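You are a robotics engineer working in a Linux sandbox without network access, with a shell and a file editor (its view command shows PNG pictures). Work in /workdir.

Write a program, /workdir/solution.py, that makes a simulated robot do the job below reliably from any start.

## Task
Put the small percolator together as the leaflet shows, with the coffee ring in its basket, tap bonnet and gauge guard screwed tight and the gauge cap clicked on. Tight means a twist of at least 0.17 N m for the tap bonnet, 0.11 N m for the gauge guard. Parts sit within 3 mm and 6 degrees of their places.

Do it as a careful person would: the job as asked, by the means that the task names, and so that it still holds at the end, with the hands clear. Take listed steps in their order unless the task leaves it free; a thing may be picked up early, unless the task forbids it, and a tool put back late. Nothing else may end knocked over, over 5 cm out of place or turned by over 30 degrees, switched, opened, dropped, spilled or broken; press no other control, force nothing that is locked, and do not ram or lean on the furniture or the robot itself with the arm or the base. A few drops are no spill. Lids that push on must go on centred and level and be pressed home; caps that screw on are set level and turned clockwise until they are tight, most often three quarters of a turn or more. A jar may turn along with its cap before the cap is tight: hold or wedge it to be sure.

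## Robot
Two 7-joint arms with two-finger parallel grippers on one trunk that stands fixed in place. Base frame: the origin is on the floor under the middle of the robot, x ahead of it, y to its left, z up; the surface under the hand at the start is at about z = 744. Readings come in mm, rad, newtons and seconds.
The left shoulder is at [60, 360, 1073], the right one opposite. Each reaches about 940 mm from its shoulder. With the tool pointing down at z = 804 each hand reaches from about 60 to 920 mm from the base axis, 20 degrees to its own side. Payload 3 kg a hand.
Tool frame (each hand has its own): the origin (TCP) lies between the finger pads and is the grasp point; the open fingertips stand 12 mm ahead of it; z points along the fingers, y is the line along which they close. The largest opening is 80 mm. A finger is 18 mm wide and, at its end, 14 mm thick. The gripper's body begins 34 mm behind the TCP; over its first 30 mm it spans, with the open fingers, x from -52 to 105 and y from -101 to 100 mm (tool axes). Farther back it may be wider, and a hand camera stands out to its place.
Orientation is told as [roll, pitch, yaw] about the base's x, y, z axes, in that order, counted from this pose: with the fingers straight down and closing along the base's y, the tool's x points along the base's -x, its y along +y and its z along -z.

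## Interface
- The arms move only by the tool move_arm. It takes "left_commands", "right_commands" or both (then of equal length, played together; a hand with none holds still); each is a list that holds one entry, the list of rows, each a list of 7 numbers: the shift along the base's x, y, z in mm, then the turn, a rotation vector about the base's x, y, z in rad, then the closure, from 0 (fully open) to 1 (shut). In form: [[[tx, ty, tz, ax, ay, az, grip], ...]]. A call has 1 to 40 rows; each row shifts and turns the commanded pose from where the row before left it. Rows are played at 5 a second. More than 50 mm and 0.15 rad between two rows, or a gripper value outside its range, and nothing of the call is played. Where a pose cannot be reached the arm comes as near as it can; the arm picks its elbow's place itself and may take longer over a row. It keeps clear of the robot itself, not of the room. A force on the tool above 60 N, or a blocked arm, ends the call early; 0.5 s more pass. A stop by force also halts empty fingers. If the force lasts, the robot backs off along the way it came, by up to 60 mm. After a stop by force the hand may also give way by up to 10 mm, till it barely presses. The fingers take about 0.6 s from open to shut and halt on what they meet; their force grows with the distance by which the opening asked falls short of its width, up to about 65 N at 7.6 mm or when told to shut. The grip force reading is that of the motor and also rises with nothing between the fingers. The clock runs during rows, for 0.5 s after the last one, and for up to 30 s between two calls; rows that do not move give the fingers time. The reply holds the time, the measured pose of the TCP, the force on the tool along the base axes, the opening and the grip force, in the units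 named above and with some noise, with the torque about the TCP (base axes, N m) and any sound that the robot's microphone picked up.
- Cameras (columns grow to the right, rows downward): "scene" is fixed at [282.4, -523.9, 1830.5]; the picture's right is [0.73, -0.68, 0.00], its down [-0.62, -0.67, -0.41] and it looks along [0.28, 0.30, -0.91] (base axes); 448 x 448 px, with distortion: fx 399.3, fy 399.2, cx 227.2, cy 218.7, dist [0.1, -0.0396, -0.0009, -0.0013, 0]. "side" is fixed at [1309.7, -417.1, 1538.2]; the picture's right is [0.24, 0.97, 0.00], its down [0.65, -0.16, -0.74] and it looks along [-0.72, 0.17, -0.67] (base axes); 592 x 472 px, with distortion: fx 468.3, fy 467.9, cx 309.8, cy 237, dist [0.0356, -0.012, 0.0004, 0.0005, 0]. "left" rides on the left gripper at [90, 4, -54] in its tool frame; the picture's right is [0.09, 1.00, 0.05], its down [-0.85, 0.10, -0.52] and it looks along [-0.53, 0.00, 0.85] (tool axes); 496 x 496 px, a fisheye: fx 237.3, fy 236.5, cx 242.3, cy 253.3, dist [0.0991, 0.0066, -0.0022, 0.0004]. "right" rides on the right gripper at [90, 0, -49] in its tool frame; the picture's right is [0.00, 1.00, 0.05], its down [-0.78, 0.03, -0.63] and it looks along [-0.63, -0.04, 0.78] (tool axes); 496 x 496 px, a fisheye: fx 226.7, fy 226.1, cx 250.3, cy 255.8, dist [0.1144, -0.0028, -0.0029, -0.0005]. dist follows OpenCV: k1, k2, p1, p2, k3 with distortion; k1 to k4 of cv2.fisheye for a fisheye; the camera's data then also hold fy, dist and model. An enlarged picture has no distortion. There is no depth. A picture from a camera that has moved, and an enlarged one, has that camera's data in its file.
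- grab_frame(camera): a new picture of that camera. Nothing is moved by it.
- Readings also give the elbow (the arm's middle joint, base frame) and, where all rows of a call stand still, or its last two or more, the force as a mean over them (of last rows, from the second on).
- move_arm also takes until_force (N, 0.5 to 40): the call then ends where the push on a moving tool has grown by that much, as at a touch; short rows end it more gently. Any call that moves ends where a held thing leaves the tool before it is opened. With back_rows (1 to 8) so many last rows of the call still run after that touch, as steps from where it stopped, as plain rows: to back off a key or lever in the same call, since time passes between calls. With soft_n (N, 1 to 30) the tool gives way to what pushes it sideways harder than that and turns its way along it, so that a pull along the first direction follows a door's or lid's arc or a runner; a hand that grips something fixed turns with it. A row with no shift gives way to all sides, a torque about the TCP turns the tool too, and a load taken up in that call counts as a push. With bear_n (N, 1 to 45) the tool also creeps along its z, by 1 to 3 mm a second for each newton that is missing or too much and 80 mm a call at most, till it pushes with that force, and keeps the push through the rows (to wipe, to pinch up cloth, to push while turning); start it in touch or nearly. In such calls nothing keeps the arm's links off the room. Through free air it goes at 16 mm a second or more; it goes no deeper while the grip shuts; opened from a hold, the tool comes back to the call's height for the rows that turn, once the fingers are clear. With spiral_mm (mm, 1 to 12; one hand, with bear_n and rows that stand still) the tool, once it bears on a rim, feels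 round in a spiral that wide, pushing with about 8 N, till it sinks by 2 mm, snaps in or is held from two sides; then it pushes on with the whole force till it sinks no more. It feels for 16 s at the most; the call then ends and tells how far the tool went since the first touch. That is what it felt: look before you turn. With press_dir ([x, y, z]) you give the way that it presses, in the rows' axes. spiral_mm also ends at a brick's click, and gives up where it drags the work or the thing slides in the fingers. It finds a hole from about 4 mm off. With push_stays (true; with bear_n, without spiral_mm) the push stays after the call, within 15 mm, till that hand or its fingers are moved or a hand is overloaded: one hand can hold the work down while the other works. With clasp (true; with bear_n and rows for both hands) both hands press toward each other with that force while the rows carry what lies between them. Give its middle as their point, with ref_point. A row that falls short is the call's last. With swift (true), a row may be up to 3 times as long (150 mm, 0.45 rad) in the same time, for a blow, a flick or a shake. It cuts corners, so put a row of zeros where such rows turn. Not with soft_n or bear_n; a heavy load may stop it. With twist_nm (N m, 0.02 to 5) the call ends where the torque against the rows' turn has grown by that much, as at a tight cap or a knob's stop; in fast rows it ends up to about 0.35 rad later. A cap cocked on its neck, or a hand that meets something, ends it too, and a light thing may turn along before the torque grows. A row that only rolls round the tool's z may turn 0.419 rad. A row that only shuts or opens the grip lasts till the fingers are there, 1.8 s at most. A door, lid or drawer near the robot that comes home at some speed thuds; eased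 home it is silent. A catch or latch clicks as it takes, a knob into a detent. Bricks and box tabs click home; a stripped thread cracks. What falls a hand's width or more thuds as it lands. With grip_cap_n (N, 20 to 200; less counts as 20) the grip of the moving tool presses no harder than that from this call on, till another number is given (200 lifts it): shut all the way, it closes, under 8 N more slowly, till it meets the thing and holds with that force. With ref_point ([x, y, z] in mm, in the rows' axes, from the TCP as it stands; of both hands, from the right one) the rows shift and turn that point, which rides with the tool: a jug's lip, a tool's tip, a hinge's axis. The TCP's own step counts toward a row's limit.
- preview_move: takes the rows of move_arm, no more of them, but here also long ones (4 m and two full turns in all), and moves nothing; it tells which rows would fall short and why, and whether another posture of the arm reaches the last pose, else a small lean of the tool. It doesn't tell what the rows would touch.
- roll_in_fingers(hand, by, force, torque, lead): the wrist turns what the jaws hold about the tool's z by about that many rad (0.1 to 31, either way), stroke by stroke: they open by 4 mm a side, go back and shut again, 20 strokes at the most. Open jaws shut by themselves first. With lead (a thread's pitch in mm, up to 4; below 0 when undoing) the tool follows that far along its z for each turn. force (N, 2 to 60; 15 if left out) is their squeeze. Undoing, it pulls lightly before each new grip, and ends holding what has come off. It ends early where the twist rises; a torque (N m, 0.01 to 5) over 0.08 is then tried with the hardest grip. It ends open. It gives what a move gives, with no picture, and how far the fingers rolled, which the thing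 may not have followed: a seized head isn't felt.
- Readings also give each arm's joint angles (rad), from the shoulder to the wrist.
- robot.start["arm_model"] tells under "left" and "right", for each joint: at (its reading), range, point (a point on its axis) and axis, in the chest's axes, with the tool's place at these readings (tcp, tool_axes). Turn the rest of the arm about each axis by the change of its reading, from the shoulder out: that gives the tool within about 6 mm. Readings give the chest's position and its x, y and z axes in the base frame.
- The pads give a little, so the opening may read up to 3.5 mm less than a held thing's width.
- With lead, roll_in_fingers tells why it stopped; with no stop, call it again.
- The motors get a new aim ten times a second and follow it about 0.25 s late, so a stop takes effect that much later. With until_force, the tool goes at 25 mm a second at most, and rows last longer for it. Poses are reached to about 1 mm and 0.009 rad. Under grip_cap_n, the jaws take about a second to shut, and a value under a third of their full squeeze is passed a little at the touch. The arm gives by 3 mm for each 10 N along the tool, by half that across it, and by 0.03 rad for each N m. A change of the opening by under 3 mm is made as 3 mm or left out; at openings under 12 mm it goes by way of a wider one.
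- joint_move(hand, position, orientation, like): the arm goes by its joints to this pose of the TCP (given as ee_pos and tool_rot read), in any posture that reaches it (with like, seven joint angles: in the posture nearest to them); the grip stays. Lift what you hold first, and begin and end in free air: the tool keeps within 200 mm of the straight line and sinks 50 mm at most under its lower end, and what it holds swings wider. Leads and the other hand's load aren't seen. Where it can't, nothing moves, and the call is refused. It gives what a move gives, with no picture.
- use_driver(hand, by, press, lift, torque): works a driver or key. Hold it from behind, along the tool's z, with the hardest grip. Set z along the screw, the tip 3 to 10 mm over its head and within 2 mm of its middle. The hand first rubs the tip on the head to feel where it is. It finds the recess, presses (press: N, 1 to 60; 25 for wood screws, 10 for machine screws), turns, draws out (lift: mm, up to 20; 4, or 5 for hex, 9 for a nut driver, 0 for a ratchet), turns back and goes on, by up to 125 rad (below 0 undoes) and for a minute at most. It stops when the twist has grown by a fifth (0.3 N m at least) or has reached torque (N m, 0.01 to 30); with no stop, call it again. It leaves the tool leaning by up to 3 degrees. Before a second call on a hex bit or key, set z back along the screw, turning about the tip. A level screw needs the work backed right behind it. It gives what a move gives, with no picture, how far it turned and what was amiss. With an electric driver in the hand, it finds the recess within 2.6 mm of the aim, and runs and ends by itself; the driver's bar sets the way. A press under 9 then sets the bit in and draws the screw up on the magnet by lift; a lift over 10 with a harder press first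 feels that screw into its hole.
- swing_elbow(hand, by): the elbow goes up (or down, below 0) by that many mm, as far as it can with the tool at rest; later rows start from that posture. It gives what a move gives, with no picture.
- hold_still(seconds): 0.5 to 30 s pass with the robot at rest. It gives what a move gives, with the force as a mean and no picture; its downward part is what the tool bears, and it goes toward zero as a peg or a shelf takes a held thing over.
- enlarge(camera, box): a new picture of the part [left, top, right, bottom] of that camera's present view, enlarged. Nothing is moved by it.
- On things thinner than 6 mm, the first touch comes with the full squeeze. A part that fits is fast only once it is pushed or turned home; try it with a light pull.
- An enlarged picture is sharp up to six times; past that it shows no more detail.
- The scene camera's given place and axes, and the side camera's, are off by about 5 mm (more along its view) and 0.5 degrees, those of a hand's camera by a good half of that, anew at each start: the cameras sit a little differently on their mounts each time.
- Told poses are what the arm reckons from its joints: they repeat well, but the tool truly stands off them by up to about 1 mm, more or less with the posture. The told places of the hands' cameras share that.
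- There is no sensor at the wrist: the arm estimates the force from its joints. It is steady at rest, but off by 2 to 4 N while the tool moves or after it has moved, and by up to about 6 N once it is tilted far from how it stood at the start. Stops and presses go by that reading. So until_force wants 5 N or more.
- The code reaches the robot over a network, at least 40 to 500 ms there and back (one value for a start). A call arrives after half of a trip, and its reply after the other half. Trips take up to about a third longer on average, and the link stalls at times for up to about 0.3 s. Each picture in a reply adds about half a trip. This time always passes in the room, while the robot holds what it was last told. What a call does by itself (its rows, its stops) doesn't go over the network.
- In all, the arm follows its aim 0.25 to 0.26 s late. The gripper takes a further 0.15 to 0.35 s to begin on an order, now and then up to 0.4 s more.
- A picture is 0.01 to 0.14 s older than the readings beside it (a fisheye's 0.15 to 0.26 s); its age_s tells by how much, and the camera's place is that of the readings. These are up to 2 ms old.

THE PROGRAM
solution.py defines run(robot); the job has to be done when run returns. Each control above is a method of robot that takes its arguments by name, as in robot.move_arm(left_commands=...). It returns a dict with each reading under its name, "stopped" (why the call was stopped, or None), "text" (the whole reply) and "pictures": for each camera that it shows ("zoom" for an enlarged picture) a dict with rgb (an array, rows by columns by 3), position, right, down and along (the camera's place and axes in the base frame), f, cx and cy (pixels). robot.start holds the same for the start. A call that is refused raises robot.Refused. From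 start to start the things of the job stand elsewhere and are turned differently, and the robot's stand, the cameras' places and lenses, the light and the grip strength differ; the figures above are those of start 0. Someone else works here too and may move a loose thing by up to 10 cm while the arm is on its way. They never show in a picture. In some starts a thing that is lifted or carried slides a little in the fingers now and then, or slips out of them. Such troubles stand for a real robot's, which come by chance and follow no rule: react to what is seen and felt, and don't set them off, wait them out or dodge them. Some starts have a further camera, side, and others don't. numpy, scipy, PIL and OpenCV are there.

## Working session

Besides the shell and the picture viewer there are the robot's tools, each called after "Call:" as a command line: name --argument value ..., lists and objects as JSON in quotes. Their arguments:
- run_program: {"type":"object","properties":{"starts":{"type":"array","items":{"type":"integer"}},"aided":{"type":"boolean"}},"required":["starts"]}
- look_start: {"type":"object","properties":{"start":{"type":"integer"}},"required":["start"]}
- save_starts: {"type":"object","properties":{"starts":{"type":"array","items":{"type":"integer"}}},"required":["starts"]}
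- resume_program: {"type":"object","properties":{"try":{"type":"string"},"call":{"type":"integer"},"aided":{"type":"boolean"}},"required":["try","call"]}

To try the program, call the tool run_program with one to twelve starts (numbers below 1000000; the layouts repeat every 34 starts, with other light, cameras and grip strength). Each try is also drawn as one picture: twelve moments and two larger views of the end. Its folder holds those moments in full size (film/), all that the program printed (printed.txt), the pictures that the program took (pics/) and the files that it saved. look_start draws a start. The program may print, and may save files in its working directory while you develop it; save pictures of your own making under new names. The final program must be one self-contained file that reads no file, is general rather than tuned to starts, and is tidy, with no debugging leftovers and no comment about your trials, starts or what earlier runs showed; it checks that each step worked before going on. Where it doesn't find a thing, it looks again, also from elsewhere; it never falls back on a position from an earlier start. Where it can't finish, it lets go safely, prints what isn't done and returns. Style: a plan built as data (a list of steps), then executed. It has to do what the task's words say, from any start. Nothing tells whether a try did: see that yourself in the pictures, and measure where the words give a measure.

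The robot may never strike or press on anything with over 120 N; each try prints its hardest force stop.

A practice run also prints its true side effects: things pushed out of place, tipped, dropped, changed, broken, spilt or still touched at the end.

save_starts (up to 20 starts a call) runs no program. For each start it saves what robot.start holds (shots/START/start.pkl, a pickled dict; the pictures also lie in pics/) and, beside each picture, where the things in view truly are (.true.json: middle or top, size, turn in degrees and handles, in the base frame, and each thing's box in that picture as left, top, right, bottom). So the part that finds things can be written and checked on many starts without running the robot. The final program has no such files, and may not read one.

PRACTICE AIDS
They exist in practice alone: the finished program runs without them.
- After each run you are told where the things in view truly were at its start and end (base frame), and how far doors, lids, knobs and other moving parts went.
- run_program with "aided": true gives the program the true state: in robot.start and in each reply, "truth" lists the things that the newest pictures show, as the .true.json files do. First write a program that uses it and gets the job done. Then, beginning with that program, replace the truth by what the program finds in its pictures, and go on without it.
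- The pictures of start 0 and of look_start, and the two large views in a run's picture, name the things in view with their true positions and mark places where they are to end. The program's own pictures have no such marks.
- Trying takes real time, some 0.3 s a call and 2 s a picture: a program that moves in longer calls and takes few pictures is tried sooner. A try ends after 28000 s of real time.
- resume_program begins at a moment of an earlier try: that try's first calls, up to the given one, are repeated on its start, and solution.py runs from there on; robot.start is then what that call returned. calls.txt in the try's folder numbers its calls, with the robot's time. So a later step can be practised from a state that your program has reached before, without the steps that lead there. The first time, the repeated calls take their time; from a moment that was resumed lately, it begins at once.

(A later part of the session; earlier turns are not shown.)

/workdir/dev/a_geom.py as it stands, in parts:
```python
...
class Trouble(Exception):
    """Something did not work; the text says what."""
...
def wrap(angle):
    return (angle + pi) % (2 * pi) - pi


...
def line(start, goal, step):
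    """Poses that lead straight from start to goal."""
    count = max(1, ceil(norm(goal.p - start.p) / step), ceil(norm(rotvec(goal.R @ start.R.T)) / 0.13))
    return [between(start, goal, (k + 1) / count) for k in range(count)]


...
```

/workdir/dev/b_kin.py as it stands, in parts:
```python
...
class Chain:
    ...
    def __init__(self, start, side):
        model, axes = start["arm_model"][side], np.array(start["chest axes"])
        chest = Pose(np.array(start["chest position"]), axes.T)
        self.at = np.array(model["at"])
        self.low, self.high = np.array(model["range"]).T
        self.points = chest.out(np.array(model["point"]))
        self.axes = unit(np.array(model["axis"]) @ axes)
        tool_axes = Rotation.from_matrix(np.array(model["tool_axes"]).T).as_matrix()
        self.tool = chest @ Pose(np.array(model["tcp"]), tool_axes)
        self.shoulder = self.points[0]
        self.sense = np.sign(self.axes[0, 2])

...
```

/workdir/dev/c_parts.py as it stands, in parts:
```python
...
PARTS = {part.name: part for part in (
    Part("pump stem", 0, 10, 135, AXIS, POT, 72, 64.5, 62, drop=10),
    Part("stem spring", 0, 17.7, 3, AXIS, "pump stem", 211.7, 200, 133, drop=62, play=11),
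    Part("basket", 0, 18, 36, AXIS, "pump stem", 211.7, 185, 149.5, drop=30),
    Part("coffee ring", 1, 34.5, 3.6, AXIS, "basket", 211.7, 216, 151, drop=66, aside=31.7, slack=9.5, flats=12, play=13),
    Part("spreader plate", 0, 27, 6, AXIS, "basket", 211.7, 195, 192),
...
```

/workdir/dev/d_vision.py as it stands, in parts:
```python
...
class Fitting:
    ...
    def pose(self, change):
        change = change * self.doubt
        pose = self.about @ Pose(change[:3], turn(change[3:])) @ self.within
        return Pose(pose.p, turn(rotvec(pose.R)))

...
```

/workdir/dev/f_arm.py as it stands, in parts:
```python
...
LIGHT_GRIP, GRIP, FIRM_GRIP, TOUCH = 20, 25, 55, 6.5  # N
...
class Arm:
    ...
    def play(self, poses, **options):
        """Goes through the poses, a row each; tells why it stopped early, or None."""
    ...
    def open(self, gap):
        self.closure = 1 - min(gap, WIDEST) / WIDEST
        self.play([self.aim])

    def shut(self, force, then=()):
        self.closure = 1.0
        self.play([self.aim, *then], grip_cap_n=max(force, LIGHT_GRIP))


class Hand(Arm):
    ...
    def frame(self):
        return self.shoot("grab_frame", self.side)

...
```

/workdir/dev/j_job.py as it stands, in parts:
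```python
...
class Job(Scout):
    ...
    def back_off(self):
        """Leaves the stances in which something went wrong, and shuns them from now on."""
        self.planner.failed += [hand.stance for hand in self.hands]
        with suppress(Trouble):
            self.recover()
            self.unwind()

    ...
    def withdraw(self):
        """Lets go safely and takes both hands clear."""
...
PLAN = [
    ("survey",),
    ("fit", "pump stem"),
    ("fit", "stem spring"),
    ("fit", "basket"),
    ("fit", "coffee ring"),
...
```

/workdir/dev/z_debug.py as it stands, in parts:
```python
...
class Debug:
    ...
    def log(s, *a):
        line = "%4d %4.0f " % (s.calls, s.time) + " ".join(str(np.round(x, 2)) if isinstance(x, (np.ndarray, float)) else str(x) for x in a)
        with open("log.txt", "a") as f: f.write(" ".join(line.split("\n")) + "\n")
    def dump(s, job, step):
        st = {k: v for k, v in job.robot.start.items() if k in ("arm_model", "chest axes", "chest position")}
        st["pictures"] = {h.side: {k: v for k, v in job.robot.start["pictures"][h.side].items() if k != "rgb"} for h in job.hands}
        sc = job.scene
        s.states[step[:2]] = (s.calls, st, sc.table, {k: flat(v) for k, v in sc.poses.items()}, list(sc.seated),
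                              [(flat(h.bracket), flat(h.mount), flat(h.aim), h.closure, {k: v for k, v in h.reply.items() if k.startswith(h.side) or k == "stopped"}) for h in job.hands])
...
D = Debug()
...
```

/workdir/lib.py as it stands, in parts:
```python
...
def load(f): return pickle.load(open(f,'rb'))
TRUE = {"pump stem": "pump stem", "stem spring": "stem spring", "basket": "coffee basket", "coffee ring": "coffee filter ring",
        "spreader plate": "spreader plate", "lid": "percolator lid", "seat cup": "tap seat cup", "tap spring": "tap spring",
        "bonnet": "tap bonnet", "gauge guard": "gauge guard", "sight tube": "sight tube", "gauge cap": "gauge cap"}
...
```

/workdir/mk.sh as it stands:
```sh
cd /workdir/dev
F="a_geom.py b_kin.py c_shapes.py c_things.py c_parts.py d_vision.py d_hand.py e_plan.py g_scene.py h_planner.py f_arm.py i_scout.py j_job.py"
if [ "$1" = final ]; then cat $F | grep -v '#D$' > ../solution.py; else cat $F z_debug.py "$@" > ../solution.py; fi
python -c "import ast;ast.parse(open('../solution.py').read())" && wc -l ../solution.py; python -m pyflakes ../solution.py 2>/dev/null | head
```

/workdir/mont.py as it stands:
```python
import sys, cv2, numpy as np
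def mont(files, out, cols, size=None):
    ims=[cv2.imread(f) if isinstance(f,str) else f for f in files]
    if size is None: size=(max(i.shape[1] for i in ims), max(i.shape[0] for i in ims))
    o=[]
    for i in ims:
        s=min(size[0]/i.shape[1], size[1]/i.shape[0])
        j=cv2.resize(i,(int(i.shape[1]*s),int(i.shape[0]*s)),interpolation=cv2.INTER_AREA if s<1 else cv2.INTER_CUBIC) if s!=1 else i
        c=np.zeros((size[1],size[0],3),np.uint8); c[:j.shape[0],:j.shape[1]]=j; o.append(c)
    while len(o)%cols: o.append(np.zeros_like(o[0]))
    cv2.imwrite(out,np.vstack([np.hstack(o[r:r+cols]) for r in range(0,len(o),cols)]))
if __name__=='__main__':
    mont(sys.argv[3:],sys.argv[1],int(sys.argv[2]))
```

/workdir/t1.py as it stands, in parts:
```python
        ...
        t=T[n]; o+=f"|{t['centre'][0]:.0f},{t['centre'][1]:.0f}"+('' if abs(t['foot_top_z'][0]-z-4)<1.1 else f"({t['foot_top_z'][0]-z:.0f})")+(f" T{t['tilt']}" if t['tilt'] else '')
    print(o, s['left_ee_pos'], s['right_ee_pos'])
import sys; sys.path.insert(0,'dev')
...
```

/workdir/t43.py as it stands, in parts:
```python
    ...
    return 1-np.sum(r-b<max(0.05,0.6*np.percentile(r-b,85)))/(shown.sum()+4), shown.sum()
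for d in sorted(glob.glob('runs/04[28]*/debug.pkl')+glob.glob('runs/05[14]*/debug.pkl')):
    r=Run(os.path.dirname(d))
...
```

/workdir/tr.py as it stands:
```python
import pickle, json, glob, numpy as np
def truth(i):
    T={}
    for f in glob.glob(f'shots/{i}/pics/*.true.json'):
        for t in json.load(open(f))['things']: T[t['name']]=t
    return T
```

View /workdir/runs/055_start116/film.png

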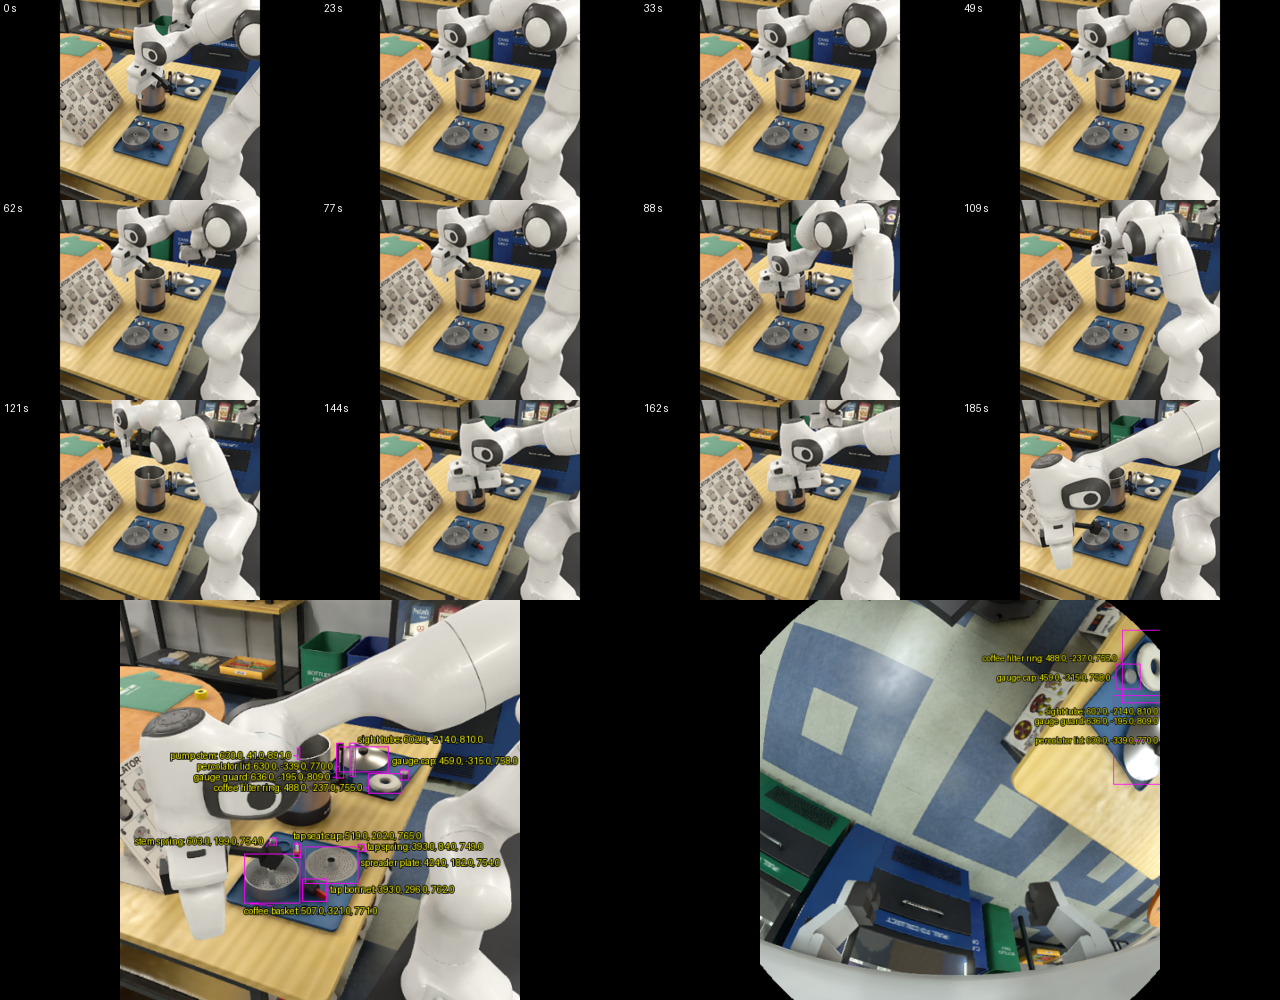

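```bash
cd /workdir && export OMP_NUM_THREADS=1 OPENBLAS_NUM_THREADS=1; ls runs/055_start130; cat > t44.py <<'E'
from lib import *
import re
n=0
for d in sorted(glob.glob('runs/0*/log.txt')):
    L=open(d).read().split('\n'); step=None; ev=[]
    n+= any('STEP survey' in l for l in L)
    for l in L:
        if ' STEP ' in l: step=l.split('STEP ')[1]
        if '> move_arm' in l and 'left the tool' in l: ev.append((int(l.split()[0]),step,'thud' in l))
    if not ev: continue
    try: views,fits=load(d.replace('log.txt','debug.pkl'))
    except Exception: views={}
    for c,step,thud in ev:
        name=step[4:]; t=None
        for i in sorted(views):
            if i>c:
                t=next((t for t in views[i][4] or [] if t['name']==TRUE.get(name)),None)
                if t: break
        print(d.split('/')[1],c,name,'THUD' if thud else '',t and (t['centre'],t['tilt']), open(d.replace('log.txt','printed.txt')).read()[:50].strip())
print(n)
E
python3 t44.py
```

```text
log.txt
pics
printed.txt
solution.py
016_start13 196 spreader plate  ([500.0, 79.0, 748.0], 0) Stopped: no hand got over the seat cup. Not done:
032_start39 127 basket  ([686.0, 149.0, 760.0], 1) Stopped: the right arm was held up on its way (sto
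032_start39 181 coffee ring  ([496.0, -334.0, 743.0], 0) Stopped: the right arm was held up on its way (sto
032_start39 277 coffee ring  ([495.0, -334.0, 743.0], 0) Stopped: the right arm was held up on its way (sto
032_start39 375 coffee ring  ([495.0, -334.0, 743.0], 0) Stopped: the right arm was held up on its way (sto
032_start39 479 coffee ring  ([496.0, -332.0, 743.0], 0) Stopped: the right arm was held up on its way (sto
032_start39 565 coffee ring  ([498.0, -332.0, 743.0], 0) Stopped: the right arm was held up on its way (sto
032_start39 699 coffee ring  ([493.0, -334.0, 743.0], 0) Stopped: the right arm was held up on its way (sto
032_start39 802 coffee ring  ([492.0, -332.0, 743.0], 0) Stopped: the right arm was held up on its way (sto
032_start39 907 coffee ring  ([493.0, -332.0, 743.0], 0) Stopped: the right arm was held up on its way (sto
032_start39 1012 coffee ring  None Stopped: the right arm was held up on its way (sto
033_start39 21   None 
033_start39 28   None 
033_start39 35   None 
033_start39 42   None 
033_start39 49   None 
033_start39 56   None 
033_start39 63   None 
033_start39 70   None 
034_start39 90   None 
034_start39 125   None 
034_start39 160   None 
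034_start39 167   None 
034_start93 274   None 
034_start93 281   None 
035_start10 636 gauge cap  ([501.0, -475.0, 764.0], 0) 
035_start25 317 bonnet  ([668.0, 47.0, 766.0], 0) 
035_start93 188 spreader plate  ([676.0, -11.0, 746.0], 0) Stopped: it did not sit right. Not done: fit gauge
035_start93 206 spreader plate THUD ([687.0, -33.0, 750.0], 4) Stopped: it did not sit right. Not done: fit gauge
042_start35 452 gauge guard  ([672.0, -358.0, 802.0], 0) 
042_start40 326 bonnet  ([364.0, 325.0, 770.0], 92) 
042_start50 200 lid  ([584.0, -397.0, 771.0], 0) 
042_start66 187 spreader plate  ([476.0, 183.0, 761.0], 0) 
047_start102 204 lid  ([579.0, -598.0, 771.0], 0) 
048_start111 48 pump stem  ([730.0, -143.0, 813.0], 0) Stopped: the pump stem was not found. Not done: fi
048_start111 63 pump stem THUD ([647.0, -208.0, 748.0], 97) Stopped: the pump stem was not found. Not done: fi
048_start114 101 basket  ([648.0, 242.0, 761.0], 0) 
051_start114 143 coffee ring  ([561.0, -397.0, 746.0], 0) 
054_start119 145 basket  ([661.0, 230.0, 769.0], 0) 
054_start119 170 basket  ([663.0, 226.0, 769.0], 0) 
055_start116 111 pump stem THUD ([630.0, 41.0, 891.0], 0) Stopped: the pump stem was not found. Not done: fi
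055_start124 236 lid  None 
055_start129 154 coffee ring  None 
055_start131 170 spreader plate  None 
112
```

```bash
cd /workdir && cat dev/c_things.py dev/e_plan.py
```

```text
def pipe(toward, height, radius, length):
    """A pipe that leaves the pot's wall."""
    axes = turn(heading(toward) * UP) @ turn(vec(0, pi / 2, 0))
    return Lathe([(0, 0), (radius, 0), (radius, length), (0, length)], Pose(84 * unit(toward) + height * UP, axes))


def circle(radius, height):
    return spun(vec(radius, height), np.arange(8) * pi / 4)


def spring(radius, height, wire, colour):
    coil = Coil(radius, height, wire)
    return Shape(coil, spots=[(colour, coil.core[48::3])], lying=FLAT, spins=6)


def holder(x, y, inner, top):
    return Blank([(inner, TRAY_FLOOR), (inner + 3.2, TRAY_FLOOR), (inner + 3.2, top), (inner, top)], Pose(vec(x, y, 0)))


def tray(*holders):
    pieces = [Block((-135, -135, 0), (135, 135, TRAY_FLOOR - 0.1))]
    for side in np.arange(4) * pi / 2:
        pieces += [Rim([((139, -122, 9.3), (139, 122, 9.3))], 5, upright(AXIS, side)),
                   Fence([((x, -140, 12), (x, 140, 12)) for x in (136.5, 138, 139.5)], 2, upright(AXIS, side)),
                   Block((135.5, -127, 0), (137.9, 127, 9.2), upright(AXIS, side)),
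                   Block((184, -12, 0), (190, 12, 9.2), upright(AXIS, side + pi / 4))]
    square = circle(1, 0) @ turn(pi / 8 * UP) / cos(pi / 8)
    return Shape(*pieces, *holders, spots=[("blue", 126 * square + TRAY_FLOOR * UP), ("warm", 156 * square)],
                 yaws=span(-0.78, 0.78, 0.07), rough=0.6)


def leaflet():
    sheet = Pose(vec(0, 0, 1.5), turn(vec(0, rad(29), 0)))
    margins = [("grey", sheet.out(lattice([-1], [y], span(20, 280, 40)))) for y in (-190, 190)]
    return Shape(Block((-1, -210, 0), (1, 210, 297), sheet, "yz"), Block((4, -205, 10), (12, 205, 303), sheet),
                 spots=margins + [("warm", lattice([-25], span(-190, 190, 50), [0]))],
                 yaws=span(-0.8, 0.8, 0.06), rough=1.5)


TRAY_FLOOR, RIM = 4.0, 225.0
AXIS, TAP, GAUGE = vec(0, 0, 0), vec(130.7, 0, 0), 119 * level(rad(50))
STANDING, FLAT = [(0, 0)], [(90, 0)]
POT, TRAYS = "percolator", ("basket tray", "lid tray")
BODY = [(0, 5), (86.2, 5), (86.2, 55.6), (85.2, 55.7), (85.2, 223), (83, 223.2), (83, 58), (26, 58), (26, 72),
        (22.7, 72), (19.7, 65.5), (19.7, 61), (0, 61)]
FITTINGS = [
    Block((-25, 86, 188), (25, 112, 195), sharp="xy"), Block((-25, -112, 188), (25, -86, 195), sharp="xy"),
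    Lathe([(0, 45.5), (5.7, 45.5), (7.4, 67.5), (12.8, 67.5), (12.8, 73.5), (0, 73.5)], Pose(TAP)),
    Lathe([(9.4, 73.5), (12.8, 73.5), (12.8, 97.4), (10.7, 97.4), (9.4, 96.1)], Pose(TAP)),
    Lathe([(0, 62.8), (11.8, 62.8), (11.8, 81), (7.45, 81), (7.45, 88.3), (0, 88.3)], Pose(GAUGE)),
    pipe(TAP, 78, 6.9, 37), pipe(GAUGE, 69.5, 5.3, 28)]
POT_BODY, POT_FITTINGS = Shape(Lathe(BODY), rough=0.6), Shape(Blank(BODY), *FITTINGS)
SHAPES = {
    POT: Shape(Lathe(BODY), *FITTINGS, rough=0.3),
    "basket tray": tray(holder(90, -85, 20.4, 10.3), holder(-50, 100, 10.2, 10)),
    "lid tray": tray(holder(99.5, 99.5, 12.1, 24), holder(29.5, 99.5, 7.6, 24)),
    "leaflet": leaflet(),
    "pump stem": Shape(
        Lathe([(0, 0), (19.4, 0), (19.4, 1.3), (5, 7), (5, 68.6), (9, 68.6), (9, 71), (5, 71), (5, 148.3),
               (3.6, 149.7), (0, 149.7)]), spots=[("grey", along(20 * UP, 140 * UP, 15))], lying=[(96, 0)]),
    "stem spring": spring(7.93, 15.8, 0.9, "grey"),
    "basket": Shape(
        Lathe([(5.4, 0), (66, 0), (66, 41.7), (63.2, 41.7), (63.2, 1.5), (9, 1.5), (9, 47.9), (5.4, 47.9)]), rough=0.3),
    "coffee ring": Shape(
        Lathe([(20, 2), (26, 0), (41, 0), (47, 2.5), (52.4, 8.5), (47.5, 15.3), (41, 18.3), (26, 18.3),
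               (20.2, 16.2), (17, 13), (15.3, 9)]), rough=0.4),
    "spreader plate": Shape(
        Lathe([(9.8, 0), (68.2, 0), (68.2, 1.3), (13.5, 1.3), (13.5, 15.3), (9.8, 15.3)]), rough=0.3),
    "lid": Shape(
        Lathe([(0, 0), (81, 0), (81, 7.5), (87.8, 7.5), (87.8, 10.1), (8.5, 25), (8.5, 32.2), (16.3, 32.2),
               (16.3, 44), (14, 46.5), (0, 46.5)]), rough=0.3),
    "seat cup": Shape(
        Lathe([(0, 0), (6, 0), (9, 3.7), (9, 15.8), (4, 15.8), (4, 36.8), (3.2, 37.8), (0, 37.8)]),
        spots=[("red", circle(7, 12))], lying=FLAT),
    "tap spring": spring(6.62, 13.8, 0.8, "gold"),
    "bonnet": Shape(
        Lathe([(0, 21), (13.5, 21), (13.5, 0), (17.6, 0), (17.6, 9), (17, 9), (17, 24.7), (13, 28.8), (0, 28.8)]),
        Block((-9.5, -3.7, 28.8), (9.5, 3.7, 54.8), sharp="xyz"),
        spots=[("red", circle(2, 47)), ("black", circle(13, 13))], lying=[(92, 0), (103, 90)], spins=5),
    "gauge guard": Shape(
        Lathe([(7.8, 0), (10.85, 0), (10.85, 124.6), (8.7, 124.6), (7.8, 123.6)]),
        spots=[("black", circle(8, 113))], lying=FLAT),
    "sight tube": Shape(
        Lathe([(0, 0), (6.5, 0), (6.5, 125.3), (5.7, 126.6), (0, 126.6)]), spots=[("grey", circle(3, 123))], lying=FLAT),
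    "gauge cap": Shape(
        Lathe([(0, 18), (11, 18), (11, 0), (14.85, 0), (14.85, 8.1), (14.75, 8.1), (14.75, 19.7), (12, 23.8), (0, 23.8)]),
        spots=[("grey", circle(7, 22))], lying=FLAT),
}


# ---------------------------------------------------------------- planning

WIDEST = 80.0
EMPTY = 1.5     # shut fingers that are nearer to each other hold nothing
PAD = 3.5       # the pads' middle lies this far ahead of the TCP
RELEASE = 8.0   # the fingers open by this much to let go
HOVER = 8.0     # a part is lined up this far over what it goes onto
CLEAR = 185.0   # this far over the table the hand clears all loose parts
HIGH = 335.0    # and this far it clears everything
HAND = np.concatenate([
    box_points((-21, -101, -60), (21, 101, -34), 14), box_points((-29, -101, -105), (29, 101, -70), 18),
    box_points((-52, -17, -82), (-30, 17, -44), 13), box_points((30, -26, -92), (107, 26, -46), 15),
    (46 * level(span(0, 2 * pi, 0.3)) + span(-230, -110, 20)[:, None, None] * UP).reshape(-1, 3),
    box_points((-25, -88, -160), (25, 88, -125), 25)])
HAND_BALLS = [(0, 0, -5, 28), (75, 0, -68, 42), (0, 0, -65, 54), (0, 70, -70, 48), (0, -70, -70, 48),
              (0, 0, -140, 50), (0, 60, -142, 38), (0, -60, -142, 38), (0, 0, -200, 55)]
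YAWS, FINE_YAWS = np.arange(24) * pi / 12, np.arange(72) * pi / 36
TILTS = np.radians([-54, -48, -42, -36, -29, -22, -15, -8, 0, 8, 15, 22, 28])


def finger_points(inner, outer):
    """The room that both fingers take at openings between inner and outer."""
    one = np.concatenate([
        box_points((-9, inner / 2 + 3, -5), (9, outer / 2 + 14, 12), 4.5),
        box_points((-10, inner / 2 + 12, -34), (10, outer / 2 + 25, -16), 7)])
    return np.r_[one, one * vec(1, -1, 1)]


class Relief:
    """How high things stand over the table, as a map."""

    CELL, CORNER, SIZE = 2.0, vec(-100, -1000), (700, 1000)

    def __init__(self, table, clouds):
        points = np.concatenate([np.zeros((1, 3)), *clouds])
        self.maps = {0: np.full(self.SIZE, table, np.float32)}
        np.maximum.at(self.maps[0], self.cells(points), points[:, 2].astype(np.float32))

    def cells(self, points):
        index = np.rint((points[..., :2] - self.CORNER) / self.CELL).astype(int)
        return index[..., 0].clip(0, self.SIZE[0] - 1), index[..., 1].clip(0, self.SIZE[1] - 1)

    def lack(self, points, aside, above):
        """By how much each set of points must rise to keep these distances."""
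        if aside not in self.maps:
            size = 2 * ceil(aside / self.CELL) + 1
            disc = cv2.getStructuringElement(cv2.MORPH_ELLIPSE, (size, size))
            self.maps[aside] = cv2.dilate(self.maps[0], disc)
        return np.max(self.maps[aside][self.cells(points)] + above - points[..., 2], -1)


@dataclass(frozen=True)
class Stance:
    """A pose of one hand, and how awkward it is."""
    p: np.ndarray
    yaw: float
    roll: float = 0.0
    tilt: float = 0.0
    cost: float = 0.0

    @property
    def angles(self):
        return vec(self.yaw, self.roll, self.tilt)

    @cached_property
    def pose(self):
        return Pose(self.p, attitude(self.angles))

    def shifted(self, shift):
        return replace(self, p=self.p + shift)

    def distance(self, other):
        return norm(self.p - other.p) + 100 * norm(wrap(self.angles - other.angles))


def stance_of(pose):
    return Stance(pose.p, *Rotation.from_matrix(pose.R @ TOOL_DOWN).as_euler("ZXY") * (1, 1, -1))


def righting(held):
    """The hand's roll and tilt at which a part held like this is upright."""
    x, y, z = held.axis
    return np.arcsin(y), atan2(-x, -z)


def load_of(part, held):
    return np.r_[finger_points(part.width, part.width), held.out(part.shape.cloud[::7])]


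def carried(points, p, R):
    return p[:, None] + points @ R.transpose(0, 2, 1)


def rate(chain, relief, p, angles, fingers, rise, top, margin=5):
    """The stances that can be had at most `rise` above p and left upward to `top`, best first."""
    R = attitude(angles)
    hand, tips = carried(HAND, p, R), carried(fingers, p, R)
    lack = np.maximum(relief.lack(hand, margin, 3.5), relief.lack(tips, 2, 1.2)).clip(0)
    keep = (lack <= rise) & (norm(p - chain.shoulder) < 1050)
    if not keep.any():
        return []
    cramped = ((relief.lack(hand, 14, 9) > lack).astype(float) + (relief.lack(hand, 9, 5) > lack)
               + 4 * (relief.lack(hand, 5, 3) > lack) + 1.5 * (relief.lack(tips, 5, 0) > lack + 3))[keep]
    p, angles, lack = (p + lack[:, None] * UP)[keep], angles[keep], lack[keep]
    angles[:, 0] = chain.unwrap(p, angles[:, 0])
    q, slack = chain.posture(p, angles)
    high = np.c_[p[:, :2], np.maximum(p[:, 2] + 30, np.broadcast_to(top, keep.shape)[keep])]
    slack = np.minimum(slack, chain.posture(high, angles)[1] + 0.04)
    arm = chain.underside(q)
    fine = (slack > 0.016 * margin) & (relief.lack(arm, 2 * margin + 4, margin) <= 0)
    across = (0.3 - p[:, 1] / chain.shoulder[1]).clip(0)
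    cost = (cramped + (relief.lack(arm, 30, 30) > 0) + (norm(angles[:, 1:] * (2, 1)) / rad(20)) ** 2
            + 4 * lack / (rise + 2) + 2 * (1 - slack / 0.4).clip(0) ** 2
            + 0.03 * q[:, 6] ** 2 + 0.5 * q[:, 4] ** 2 + 2 * across ** 2)
    return [Stance(p[i], *angles[i], cost[i]) for i in np.argsort(cost) if fine[i]]


def bulk(chain, stances):
    """The middles and radii of balls that fill an arm and its hand in each of these stances."""
    p, angles = np.array([stance.p for stance in stances]), np.array([stance.angles for stance in stances])
    balls = chain.balls(chain.posture(p, angles)[0]) + [(p + attitude(angles) @ ball[:3], ball[3]) for ball in HAND_BALLS]
    return np.stack([middle for middle, _ in balls], 1), vec(*(radius for _, radius in balls))


def apart(many, some):
    """The room between one arm in each of many stances and the other arm in all of some."""
    return (norm(many[0][:, :, None, None] - some[0]) - many[1][:, None, None] - some[1]).min((1, 2, 3))


def arch(heights):
    """The lowest profile without dips that lies over all these heights."""
    n = np.arange(len(heights))
    i, j, k = n[:, None, None], n[None, :, None], n[None, None, :]
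    chord = heights[i] + (heights[j] - heights[i]) * (k - i) / np.maximum(j - i, 1)
    return np.where((i <= k) & (k <= j), chord, -np.inf).max((0, 1))


def route(chain, relief, start, goal, load):
    """Stances that lead up from start, over everything and down to goal, or None."""
    first, last = (replace(end, yaw=chain.unwrap(end.p, end.yaw)).angles for end in (start, goal))
    count = 2 + int(max(norm(goal.p - start.p) / 32, norm(last - first) / 0.12))
    share, angles = np.linspace(0, 1, count), np.linspace(first, last, count)
    R, points = attitude(angles), np.r_[HAND, load]
    for margin, pull in ((26, 0), (26, 70), (26, -70), (14, 0), (14, 70), (14, 140), (9, 40)):
        p = np.linspace(start.p, goal.p, count)
        p -= (pull * np.sin(pi * share))[:, None] * level(heading(p - chain.shoulder))
        lack = np.maximum(relief.lack(carried(points, p, R), margin, margin), 0)
        p[:, 2] += np.maximum.reduce([np.r_[0, lack[:-1]], lack, np.r_[lack[1:], 0]])
        for _ in range(3):
            p[:, 2] = arch(p[:, 2])
            q, slack = chain.posture(p, angles)
            lack = relief.lack(chain.underside(q), margin, margin).clip(0)
            p[:, 2] += 1.5 * lack
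            if slack.min() < 0.02 or not lack.any():
                break
        if slack.min() >= 0.02 and not lack.any():
            return [Stance(place, *turned) for place, turned in zip(p, angles)] + [goal]
    return None
```

```bash
cd /workdir; for d in runs/055*; do echo "$d $(ls $d/pics | wc -l) $(stat -c %y $d/log.txt | cut -c12-19) $(tail -1 $d/log.txt | cut -c1-110) | $(head -c 200 $d/printed.txt)"; done; df -h /workdir /tmp | cat; free -m; du -sh runs
```

```text
runs/055_start116 332 21:06:56  193  185 END | Stopped: the pump stem was not found. Not done: fit pump stem, fit stem spring, fit basket, fit coffee ring, fit spreader plate, fit lid, fit seat cup, plumb seat cup, fit tap spring, fit bonnet, scre
runs/055_start121 316 21:09:45  266  356   travel left [ 578.67 -144.84  921.61] [-30.  -0.  22.] | 
runs/055_start122 278 21:09:46  247  423   travel left [589.55 -97.05 886.8 ] [-45.   0.  23.] | 
runs/055_start123 262 21:08:57  240  386   HOLD right [135.   0.   0.] 100.4 | 
runs/055_start124 264 21:09:46  250  432     at lid m 0.72 s 1.00 d [ 0.1 -0.  -0.1] lean 0.0 err [ 0.1 -0.1  0.8] #131 | 
runs/055_start125 304 21:09:44  254  411   HOLD right [150.   0.   0.] 62.29 | 
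runs/055_start126 278 21:09:22  248  434   HOLD right [90.  0. 20.] 52.5 | 
runs/055_start128 280 21:09:24  237  435   HOLD right [120.   0.   0.] 98.39 | 
runs/055_start129 314 21:09:43  288  364   pressed 27 short -1.27 F [-7.8  8.  28. ] gap 3.8 | 
runs/055_start130 300 21:09:44  259  417  plan left direct [-150.    0.   22.] [-45.  -0.  22.] 4.94 | 
runs/055_start131 282 21:09:45  238  378  plan left direct [-30.   0.  22.] [-30.   0.  22.] 10.69 | 
runs/055_start132 320 21:09:47  259  391     held seat cup m 0.69 s 1.00 d [0.1 0.1 0.1] lean 0.1 err [-0.9 -0.2 -0. ] #159 | 
Filesystem      Size  Used Avail Use% Mounted on
/dev/vda        252G   11G   71G  14% /
/dev/vda        252G   11G   71G  14% /
               total        used        free      shared  buff/cache   available
Mem:            3984         413        3530          13         322        3571
Swap:              0           0           0
9.0G	runs
```

```bash
cd /workdir && sed -n 1,142p dev/a_geom.py | sed -n '1,37p;112,142p'; sed -n '/^class Shape/,$p' dev/c_shapes.py; grep -n "cloud" dev/c_shapes.py | head -20
```

```text
"""Puts the small percolator together as its leaflet shows.

Lengths are in mm and angles in rad. A part's frame has its origin in the middle of its
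foot and its z along its axis; the pot's x points at the tap.
"""
import re
import time
from contextlib import contextmanager, nullcontext, suppress
from copy import copy
from dataclasses import dataclass, field, replace
from functools import cached_property, lru_cache
from itertools import islice
from math import atan2, ceil, cos, pi, radians as rad, sin

import cv2
import numpy as np
from scipy.spatial import cKDTree
from scipy.spatial.transform import Rotation


class Trouble(Exception):
    """Something did not work; the text says what."""


class PotGone(Trouble):
    """The pot has to be sought anew."""


class DeadEnd(Trouble):
    """A trouble that trying again does not mend."""


# ---------------------------------------------------------------- geometry

UP = np.array([0.0, 0.0, 1.0])
TOOL_DOWN = np.diag([-1.0, 1.0, -1.0])


    def shifted(self, shift):
        return Pose(self.p + shift, self.R)

    @property
    def axis(self):
        return self.R[:, 2]

    @property
    def lean(self):
        return float(np.arccos(np.clip(self.R[2, 2], -1, 1)))


def between(start, goal, share):
    return Pose(start.p + share * (goal.p - start.p), turn(share * rotvec(goal.R @ start.R.T)) @ start.R)


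def line(start, goal, step):
    """Poses that lead straight from start to goal."""
    count = max(1, ceil(norm(goal.p - start.p) / step), ceil(norm(rotvec(goal.R @ start.R.T)) / 0.13))
    return [between(start, goal, (k + 1) / count) for k in range(count)]


def fallen(pose):
    return pose.lean > rad(25)


def upright(p, yaw=0.0):
    return Pose(np.asarray(p, float), turn(yaw * UP))


class Shape:
    """A thing made of pieces.

    spots: pairs of a colour and points that show it;
    lying: the (lean, roll) in degrees at which it can rest besides upright;
    yaws: the headings at which it is sought upright; spins: how many turns about z a fit tries;
    rough: how far its true edges may lie off these."""

    def __init__(self, *pieces, spots=(), lying=(), yaws=(0.0,), spins=1, rough=0.25):
        self.pieces, self.spots, self.lying = pieces, spots, lying
        self.yaws, self.spins, self.rough, self.scale = yaws, spins, rough, vec(1, 1, 1)
        self.cloud = np.concatenate([piece.at.out(piece.cloud()) for piece in pieces])
        self.middle = (self.cloud.min(0) + self.cloud.max(0)) / 2
        self.size = norm(self.cloud - self.middle).max()
        self.radius, self.height = norm(self.cloud[:, :2]).max(), self.cloud[:, 2].max()

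    def squeezed(self, share):
        """The shape pressed together along its y."""
        shape = copy(self)
        shape.scale = vec(1, share, 1)
        return shape

    def hides(self, eye, points):
        eye, points = eye / self.scale, points / self.scale
        sights, hidden = points - eye, np.zeros(len(points), bool)
        nearest = (sights @ (self.middle - eye) / norm(sights) ** 2).clip(0, 1)
        near = norm(eye + nearest[:, None] * sights - self.middle) < self.size
        for piece in self.pieces if near.any() else ():
            hidden[near] |= piece.cuts(piece.at.into(eye), sights[near] @ piece.at.R)
        return hidden

    def edges(self, eye):
        found = [(piece.at, *piece.edges(piece.at.into(eye / self.scale))) for piece in self.pieces]
        points = np.concatenate([at.out(points) for at, points, _ in found]) * self.scale
        tangents = np.concatenate([tangents @ at.R.T for at, _, tangents in found]) * self.scale
        shown = ~self.hides(eye, points)
        return points[shown], tangents[shown]


2:# A piece tells its surface (cloud), the edges that show from an eye, as points and
36:    def cloud(self):
79:    def cloud(self):
113:    def cloud(self):
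134:    def cloud(self):
158:        self.cloud = np.concatenate([piece.at.out(piece.cloud()) for piece in pieces])
159:        self.middle = (self.cloud.min(0) + self.cloud.max(0)) / 2
160:        self.size = norm(self.cloud - self.middle).max()
161:        self.radius, self.height = norm(self.cloud[:, :2]).max(), self.cloud[:, 2].max()
```

```bash
cd /workdir && cat > dev/x7.py <<'E'

import random
RNG, DROPS = random.Random(), set()
_follow = Arm.follow
def follow(self, stances):
    part = getattr(self, "part", None)
    if part and part.name in DROPS and len(stances) > 5:
        DROPS.discard(part.name)
        k = RNG.randrange(1, len(stances) - 1)
        _follow(self, stances[:k])
        self.closure = 1 - min(part.width + 25, 80) / 80
        poses = [self.aim]
        for s in stances[k:k + 3]: poses += line(poses[-1], s.pose, 42)
        self.play(poses[1:4]); self.shut(GRIP)
        self.frame(); t = D.T.get(TRUE[part.name])
        D.log("DROPPED", part.name, self.pose.p, t and (t["centre"], t["tilt"]))
        raise Trouble("test drop")
    _follow(self, stances)
Arm.follow = follow
def _run(robot):
    RNG.seed(repr(robot.start["left_ee_pos"]) + repr(robot.start["chest position"]))
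    DROPS.update(n for n in PARTS if RNG.random() < {"pump stem": .45, "stem spring": .2, "gauge cap": 1, "sight tube": .7, "bonnet": .8, "lid": .8}.get(n, .55))
    job = Job(D.wrap(robot)); broken = set()
    for index, (action, *details) in enumerate(PLAN):
        if action in ("screw", "plumb") or details and id(PARTS[details[0]].seat) in broken: continue
        try:
            D.log("STEP", action, *details); D.dump(job, PLAN[index])
            getattr(job, action)(*details)
        except Trouble as trouble:
            t = D.T.get(TRUE[details[0]])
            D.log("FAILED", details[0], trouble, t and (t["centre"], t["tilt"])); broken.add(id(PARTS[details[0]].seat))
            job.back_off()
    job.withdraw()
E
sh mk.sh x7.py; rm -rf runs/055_start12? runs/055_start13?; for d in runs/01[6-9]* runs/02* runs/03*; do rm -rf $d/film; done; du -sh runs
```

```text
2364 ../solution.py
8.3G	runs
```

Call:
run_program --starts '[121,122,123,124,125,126]' --aided true

```text
start 121: the program ran to its end; ended at 838 s after 672 calls; force stops 0; side effects: none; picture: runs/056_start121/film.png
truly, at the start (base frame, mm): pump stem middle [794.0, 68.0, 812.0], turned 96.0 degrees; stem spring middle [738.0, -5.0, 745.0], turned 95.0 degrees; coffee basket middle [714.0, 171.0, 761.0], turned -76.0 degrees; coffee filter ring middle [606.0, -471.0, 746.0], turned -18.0 degrees; spreader plate middle [626.0, 31.0, 745.0], turned 170.0 degrees; percolator lid middle [745.0, -563.0, 760.0], turned -177.0 degrees; tap seat cup middle [831.0, 208.0, 752.0], turned 95.0 degrees; tap spring middle [603.0, 160.0, 744.0], turned 128.0 degrees; sight tube middle [679.0, -417.0, 800.0], turned -16.0 degrees; tap bonnet middle [552.0, 179.0, 765.0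], turned -104.0 degrees; gauge guard middle [778.0, -407.0, 799.0], turned 105.0 degrees; gauge cap middle [602.0, -615.0, 749.0], turned -76.0 degrees; basket tray middle [673.0, 102.0, 739.0], turned -85.0 degrees; small percolator middle [678.0, -182.0, 845.0], turned -111.0 degrees
truly, at the end (base frame, mm): pump stem middle [709.0, -194.0, 870.0], turned 96.0 degrees; coffee basket middle [708.0, -194.0, 906.0], turned -90.0 degrees; coffee filter ring middle [708.0, -195.0, 894.0], turned -46.0 degrees; spreader plate middle [725.0, 201.0, 745.0], turned 122.0 degrees; percolator lid middle [744.0, -563.0, 760.0], turned -177.0 degrees; tap seat cup middle [589.0, -148.0, 827.0], turned 75.0 degrees; tap spring middle [589.0, -149.0, 831.0], turned -29.0 degrees; sight tube middle [680.0, -418.0, 800.0], turned -16.0 degrees; tap bonnet middle [586.0, -146.0, 855.0], turned -89.0 degrees; gauge guard middle [779.0, -314.0, 743.0], turned 128.0 degrees; gauge cap middle [604.0, -616.0, 749.0], turned -76.0 degrees

start 122: the program ran to its end; ended at 1302 s after 800 calls; force stops 0; side effects: none; picture: runs/056_start122/film.png
truly, at the start (base frame, mm): pump stem middle [767.0, 5.0, 818.0], turned 159.0 degrees; stem spring middle [704.0, 0.0, 751.0], turned 7.0 degrees; coffee basket middle [742.0, 160.0, 767.0], turned -171.0 degrees; coffee filter ring middle [591.0, -448.0, 752.0], turned 141.0 degrees; spreader plate middle [612.0, 49.0, 751.0], turned -66.0 degrees; percolator lid middle [676.0, -586.0, 766.0], turned 54.0 degrees; tap seat cup middle [597.0, 242.0, 758.0], turned 1.0 degrees; tap spring middle [522.0, -58.0, 746.0], turned -129.0 degrees; sight tube middle [693.0, -453.0, 806.0], turned 10.0 degrees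; tap bonnet middle [555.0, 154.0, 771.0], turned 178.0 degrees; gauge guard middle [768.0, -447.0, 805.0], turned 48.0 degrees; gauge cap middle [520.0, -542.0, 755.0], turned -56.0 degrees; small percolator middle [656.0, -179.0, 851.0], turned -141.0 degrees; lid tray middle [647.0, -521.0, 751.0], turned -104.0 degrees; basket tray middle [673.0, 87.0, 745.0], turned -88.0 degrees
truly, at the end (base frame, mm): pump stem middle [823.0, -55.0, 751.0], turned 104.0 degrees; stem spring middle [706.0, 1.0, 751.0], turned 10.0 degrees; coffee basket middle [742.0, 160.0, 767.0], turned -171.0 degrees; coffee filter ring middle [591.0, -449.0, 752.0], turned 141.0 degrees; spreader plate middle [614.0, 50.0, 751.0], turned -66.0 degrees; percolator lid middle [675.0, -586.0, 766.0], turned 54.0 degrees; tap seat cup middle [591.0, -100.0, 832.0], turned 3.0 degrees; tap spring middle [592.0, -100.0, 836.0], turned 8.0 degrees; sight tube middle [556.0, -323.0, 745.0], turned -128.0 degrees; tap bonnet middle [591.0, -99.0, 860.0], turned 60.0 degrees; gauge guard middle [554.0, -197.0, 888.0], turned 48.0 degrees; gauge cap middle [521.0, -542.0, 755.0], turned -56.0 degrees

start 123: the program ran to its end; ended at 1331 s after 936 calls; force stops 0; side effects: pc cap is still touched; picture: runs/056_start123/film.png
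truly, at the start (base frame, mm): pump stem middle [852.0, 22.0, 811.0], turned 142.0 degrees; stem spring middle [823.0, 128.0, 744.0], turned -63.0 degrees; coffee basket middle [888.0, 190.0, 760.0], turned 87.0 degrees; coffee filter ring middle [461.0, -232.0, 745.0], turned 180.0 degrees; spreader plate middle [720.0, 147.0, 744.0], turned 120.0 degrees; percolator lid middle [495.0, -403.0, 759.0], turned -58.0 degrees; tap seat cup middle [791.0, 386.0, 751.0], turned 65.0 degrees; tap spring middle [692.0, 299.0, 739.0], turned -106.0 degrees; sight tube middle [553.0, -262.0, 799.0], turned 135.0 degrees; tap bonnet middle [739.0, 306.0, 764.0], turned 30.0 degrees; gauge guard middle [617.0, -323.0, 798.0], turned -141.0 degrees; gauge cap middle [363.0, -314.0, 748.0], turned 35.0 degrees; small percolator middle [666.0, -118.0, 844.0], turned -129.0 degrees; lid tray middle [477.0, -341.0, 744.0], turned -128.0 degrees; basket tray middle [803.0, 180.0, 738.0], turned -117.0 degrees
truly, at the end (base frame, mm): pump stem middle [681.0, -128.0, 871.0], turned 142.0 degrees; stem spring middle [680.0, -127.0, 875.0], turned -128.0 degrees; coffee basket middle [677.0, -124.0, 907.0], turned 89.0 degrees; coffee filter ring middle [661.0, -98.0, 922.0], turned -123.0 degrees; spreader plate middle [720.0, 147.0, 744.0], turned 120.0 degrees; percolator lid middle [495.0, -403.0, 759.0], turned -58.0 degrees; tap seat cup middle [585.0, -54.0, 825.0], turned 19.0 degrees; tap spring middle [585.0, -54.0, 829.0], turned -102.0 degrees; sight tube middle [570.0, -159.0, 885.0], turned 135.0 degrees; tap bonnet middle [613.0, -4.0, 747.0], turned -27.0 degrees; gauge guard middle [570.0, -158.0, 881.0], turned -139.0 degrees; gauge cap middle [568.0, -160.0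, 1052.0], turned 17.0 degrees; small percolator middle [665.0, -118.0, 844.0], turned -129.0 degrees; lid tray middle [478.0, -341.0, 744.0], turned -128.0 degrees

start 124: the program ran to its end; ended at 4116 s after 2989 calls; force stops 0; side effects: none; picture: runs/056_start124/film.png
truly, at the start (base frame, mm): pump stem middle [781.0, 60.0, 821.0], turned -171.0 degrees; stem spring middle [805.0, 129.0, 754.0], turned 28.0 degrees; coffee basket middle [741.0, 214.0, 770.0], turned 80.0 degrees; coffee filter ring middle [598.0, -368.0, 755.0], turned 43.0 degrees; spreader plate middle [633.0, 105.0, 754.0], turned -127.0 degrees; percolator lid middle [717.0, -460.0, 769.0], turned -63.0 degrees; tap seat cup middle [589.0, 268.0, 765.0], turned 50.0 degrees; tap spring middle [716.0, 307.0, 749.0], turned 135.0 degrees; sight tube middle [686.0, -344.0, 809.0], turned 18.0 degrees; tap bonnet middle [579.0, 224.0, 774.0], turned 154.0 degrees; gauge guard middle [770.0, -328.0, 808.0], turned -53.0 degrees; gauge cap middle [573.0, -504.0, 758.0], turned 13.0 degrees; small percolator middle [788.0, -128.0, 854.0], turned -107.0 degrees; basket tray middle [689.0, 144.0, 748.0], turned -89.0 degrees; lid tray middle [669.0, -427.0, 754.0], turned -91.0 degrees
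truly, at the end (base frame, mm): pump stem middle [814.0, -136.0, 879.0], turned -158.0 degrees; stem spring middle [814.0, -137.0, 883.0], turned 53.0 degrees; coffee basket middle [634.0, -40.0, 774.0], turned 89.0 degrees; coffee filter ring middle [599.0, -368.0, 755.0], turned 43.0 degrees; spreader plate middle [632.0, 107.0, 754.0], turned -127.0 degrees; percolator lid middle [717.0, -460.0, 769.0], turned -63.0 degrees; tap seat cup middle [689.0, -99.0, 835.0], turned -75.0 degrees; tap spring middle [708.0, -40.0, 749.0], turned -168.0 degrees; sight tube middle [590.0, -486.0, 753.0], turned -132.0 degrees; tap bonnet middle [578.0, 225.0, 774.0], turned 154.0 degrees; gauge guard middle [714.0, -201.0, 891.0], turned -7.0 degrees; gauge cap middle [573.0, -505.0, 758.0], turned 13.0 degrees

start 125: the program ran to its end; ended at 1140 s after 648 calls; force stops 0; side effects: none; picture: runs/056_start125/film.png
truly, at the start (base frame, mm): pump stem middle [740.0, -135.0, 825.0], turned 157.0 degrees; stem spring middle [587.0, 108.0, 758.0], turned 169.0 degrees; coffee basket middle [733.0, -1.0, 775.0], turned -95.0 degrees; coffee filter ring middle [494.0, -482.0, 759.0], turned 161.0 degrees; spreader plate middle [607.0, -81.0, 758.0], turned 40.0 degrees; percolator lid middle [594.0, -607.0, 774.0], turned 42.0 degrees; tap seat cup middle [621.0, 19.0, 769.0], turned 76.0 degrees; tap spring middle [741.0, 122.0, 753.0], turned -45.0 degrees; sight tube middle [610.0, -474.0, 814.0], turned -150.0 degrees; tap bonnet middle [579.0, 42.0, 766.0], turned 54.0 degrees; gauge guard middle [679.0, -490.0, 813.0], turned -38.0 degrees; gauge cap middle [432.0, -584.0, 762.0], turned 73.0 degrees; small percolator middle [643.0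, -303.0, 859.0], turned -103.0 degrees; lid tray middle [559.0, -566.0, 758.0], turned -103.0 degrees; basket tray middle [667.0, -35.0, 752.0], turned -100.0 degrees
truly, at the end (base frame, mm): pump stem middle [756.0, -84.0, 790.0], turned 64.0 degrees; stem spring middle [587.0, 108.0, 758.0], turned 169.0 degrees; coffee basket middle [733.0, -1.0, 775.0], turned -95.0 degrees; coffee filter ring middle [495.0, -483.0, 759.0], turned 161.0 degrees; spreader plate middle [607.0, -81.0, 758.0], turned 40.0 degrees; percolator lid middle [594.0, -607.0, 774.0], turned 42.0 degrees; tap seat cup middle [549.0, -283.0, 840.0], turned 90.0 degrees; tap spring middle [549.0, -282.0, 844.0], turned 33.0 degrees; sight tube middle [659.0, -505.0, 757.0], turned -141.0 degrees; tap bonnet middle [548.0, -282.0, 868.0], turned -104.0 degrees; gauge guard middle [579.0, -383.0, 896.0], turned 1.0 degrees; gauge cap middle [433.0, -585.0, 762.0], turned 73.0 degrees; lid tray middle [560.0, -567.0, 758.0], turned -103.0 degrees

start 126: the program ran to its end; ended at 1819 s after 1388 calls; force stops 0; side effects: pc cap on the floor; picture: runs/056_start126/film.png
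truly, at the start (base frame, mm): pump stem middle [693.0, 258.0, 828.0], turned -13.0 degrees; stem spring middle [629.0, 221.0, 761.0], turned -78.0 degrees; coffee basket middle [621.0, 375.0, 777.0], turned 115.0 degrees; coffee filter ring middle [615.0, -205.0, 762.0], turned -53.0 degrees; spreader plate middle [540.0, 238.0, 761.0], turned 36.0 degrees; percolator lid middle [745.0, -280.0, 776.0], turned 52.0 degrees; tap seat cup middle [426.0, 441.0, 768.0], turned 118.0 degrees; tap spring middle [636.0, 266.0, 760.0], turned -76.0 degrees; sight tube middle [710.0, -152.0, 816.0], turned -24.0 degrees; tap bonnet middle [471.0, 337.0, 769.0], turned 100.0 degrees; gauge guard middle [776.0, -130.0, 815.0], turned -143.0 degrees; gauge cap middle [610.0, -304.0, 765.0], turned -170.0 degrees; basket tray middle [581.0, 312.0, 755.0], turned -72.0 degrees
truly, at the end (base frame, mm): pump stem middle [754.0, 85.0, 881.0], turned -26.0 degrees; stem spring middle [629.0, 221.0, 761.0], turned -78.0 degrees; coffee basket middle [621.0, 375.0, 777.0], turned 115.0 degrees; coffee filter ring middle [615.0, -205.0, 762.0], turned -53.0 degrees; spreader plate middle [540.0, 238.0, 761.0], turned 36.0 degrees; percolator lid middle [745.0, -280.0, 776.0], turned 52.0 degrees; tap seat cup middle [523.0, 255.0, 774.0], turned 177.0 degrees; tap spring middle [636.0, 266.0, 760.0], turned -76.0 degrees; sight tube middle [654.0, -22.0, 902.0], turned -24.0 degrees; tap bonnet middle [471.0, 337.0, 769.0], turned 100.0 degrees; gauge guard middle [655.0, -22.0, 893.0], turned -77.0 degrees; gauge cap middle [177.0, 334.0, 23.0], turned 160.0 degrees
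```

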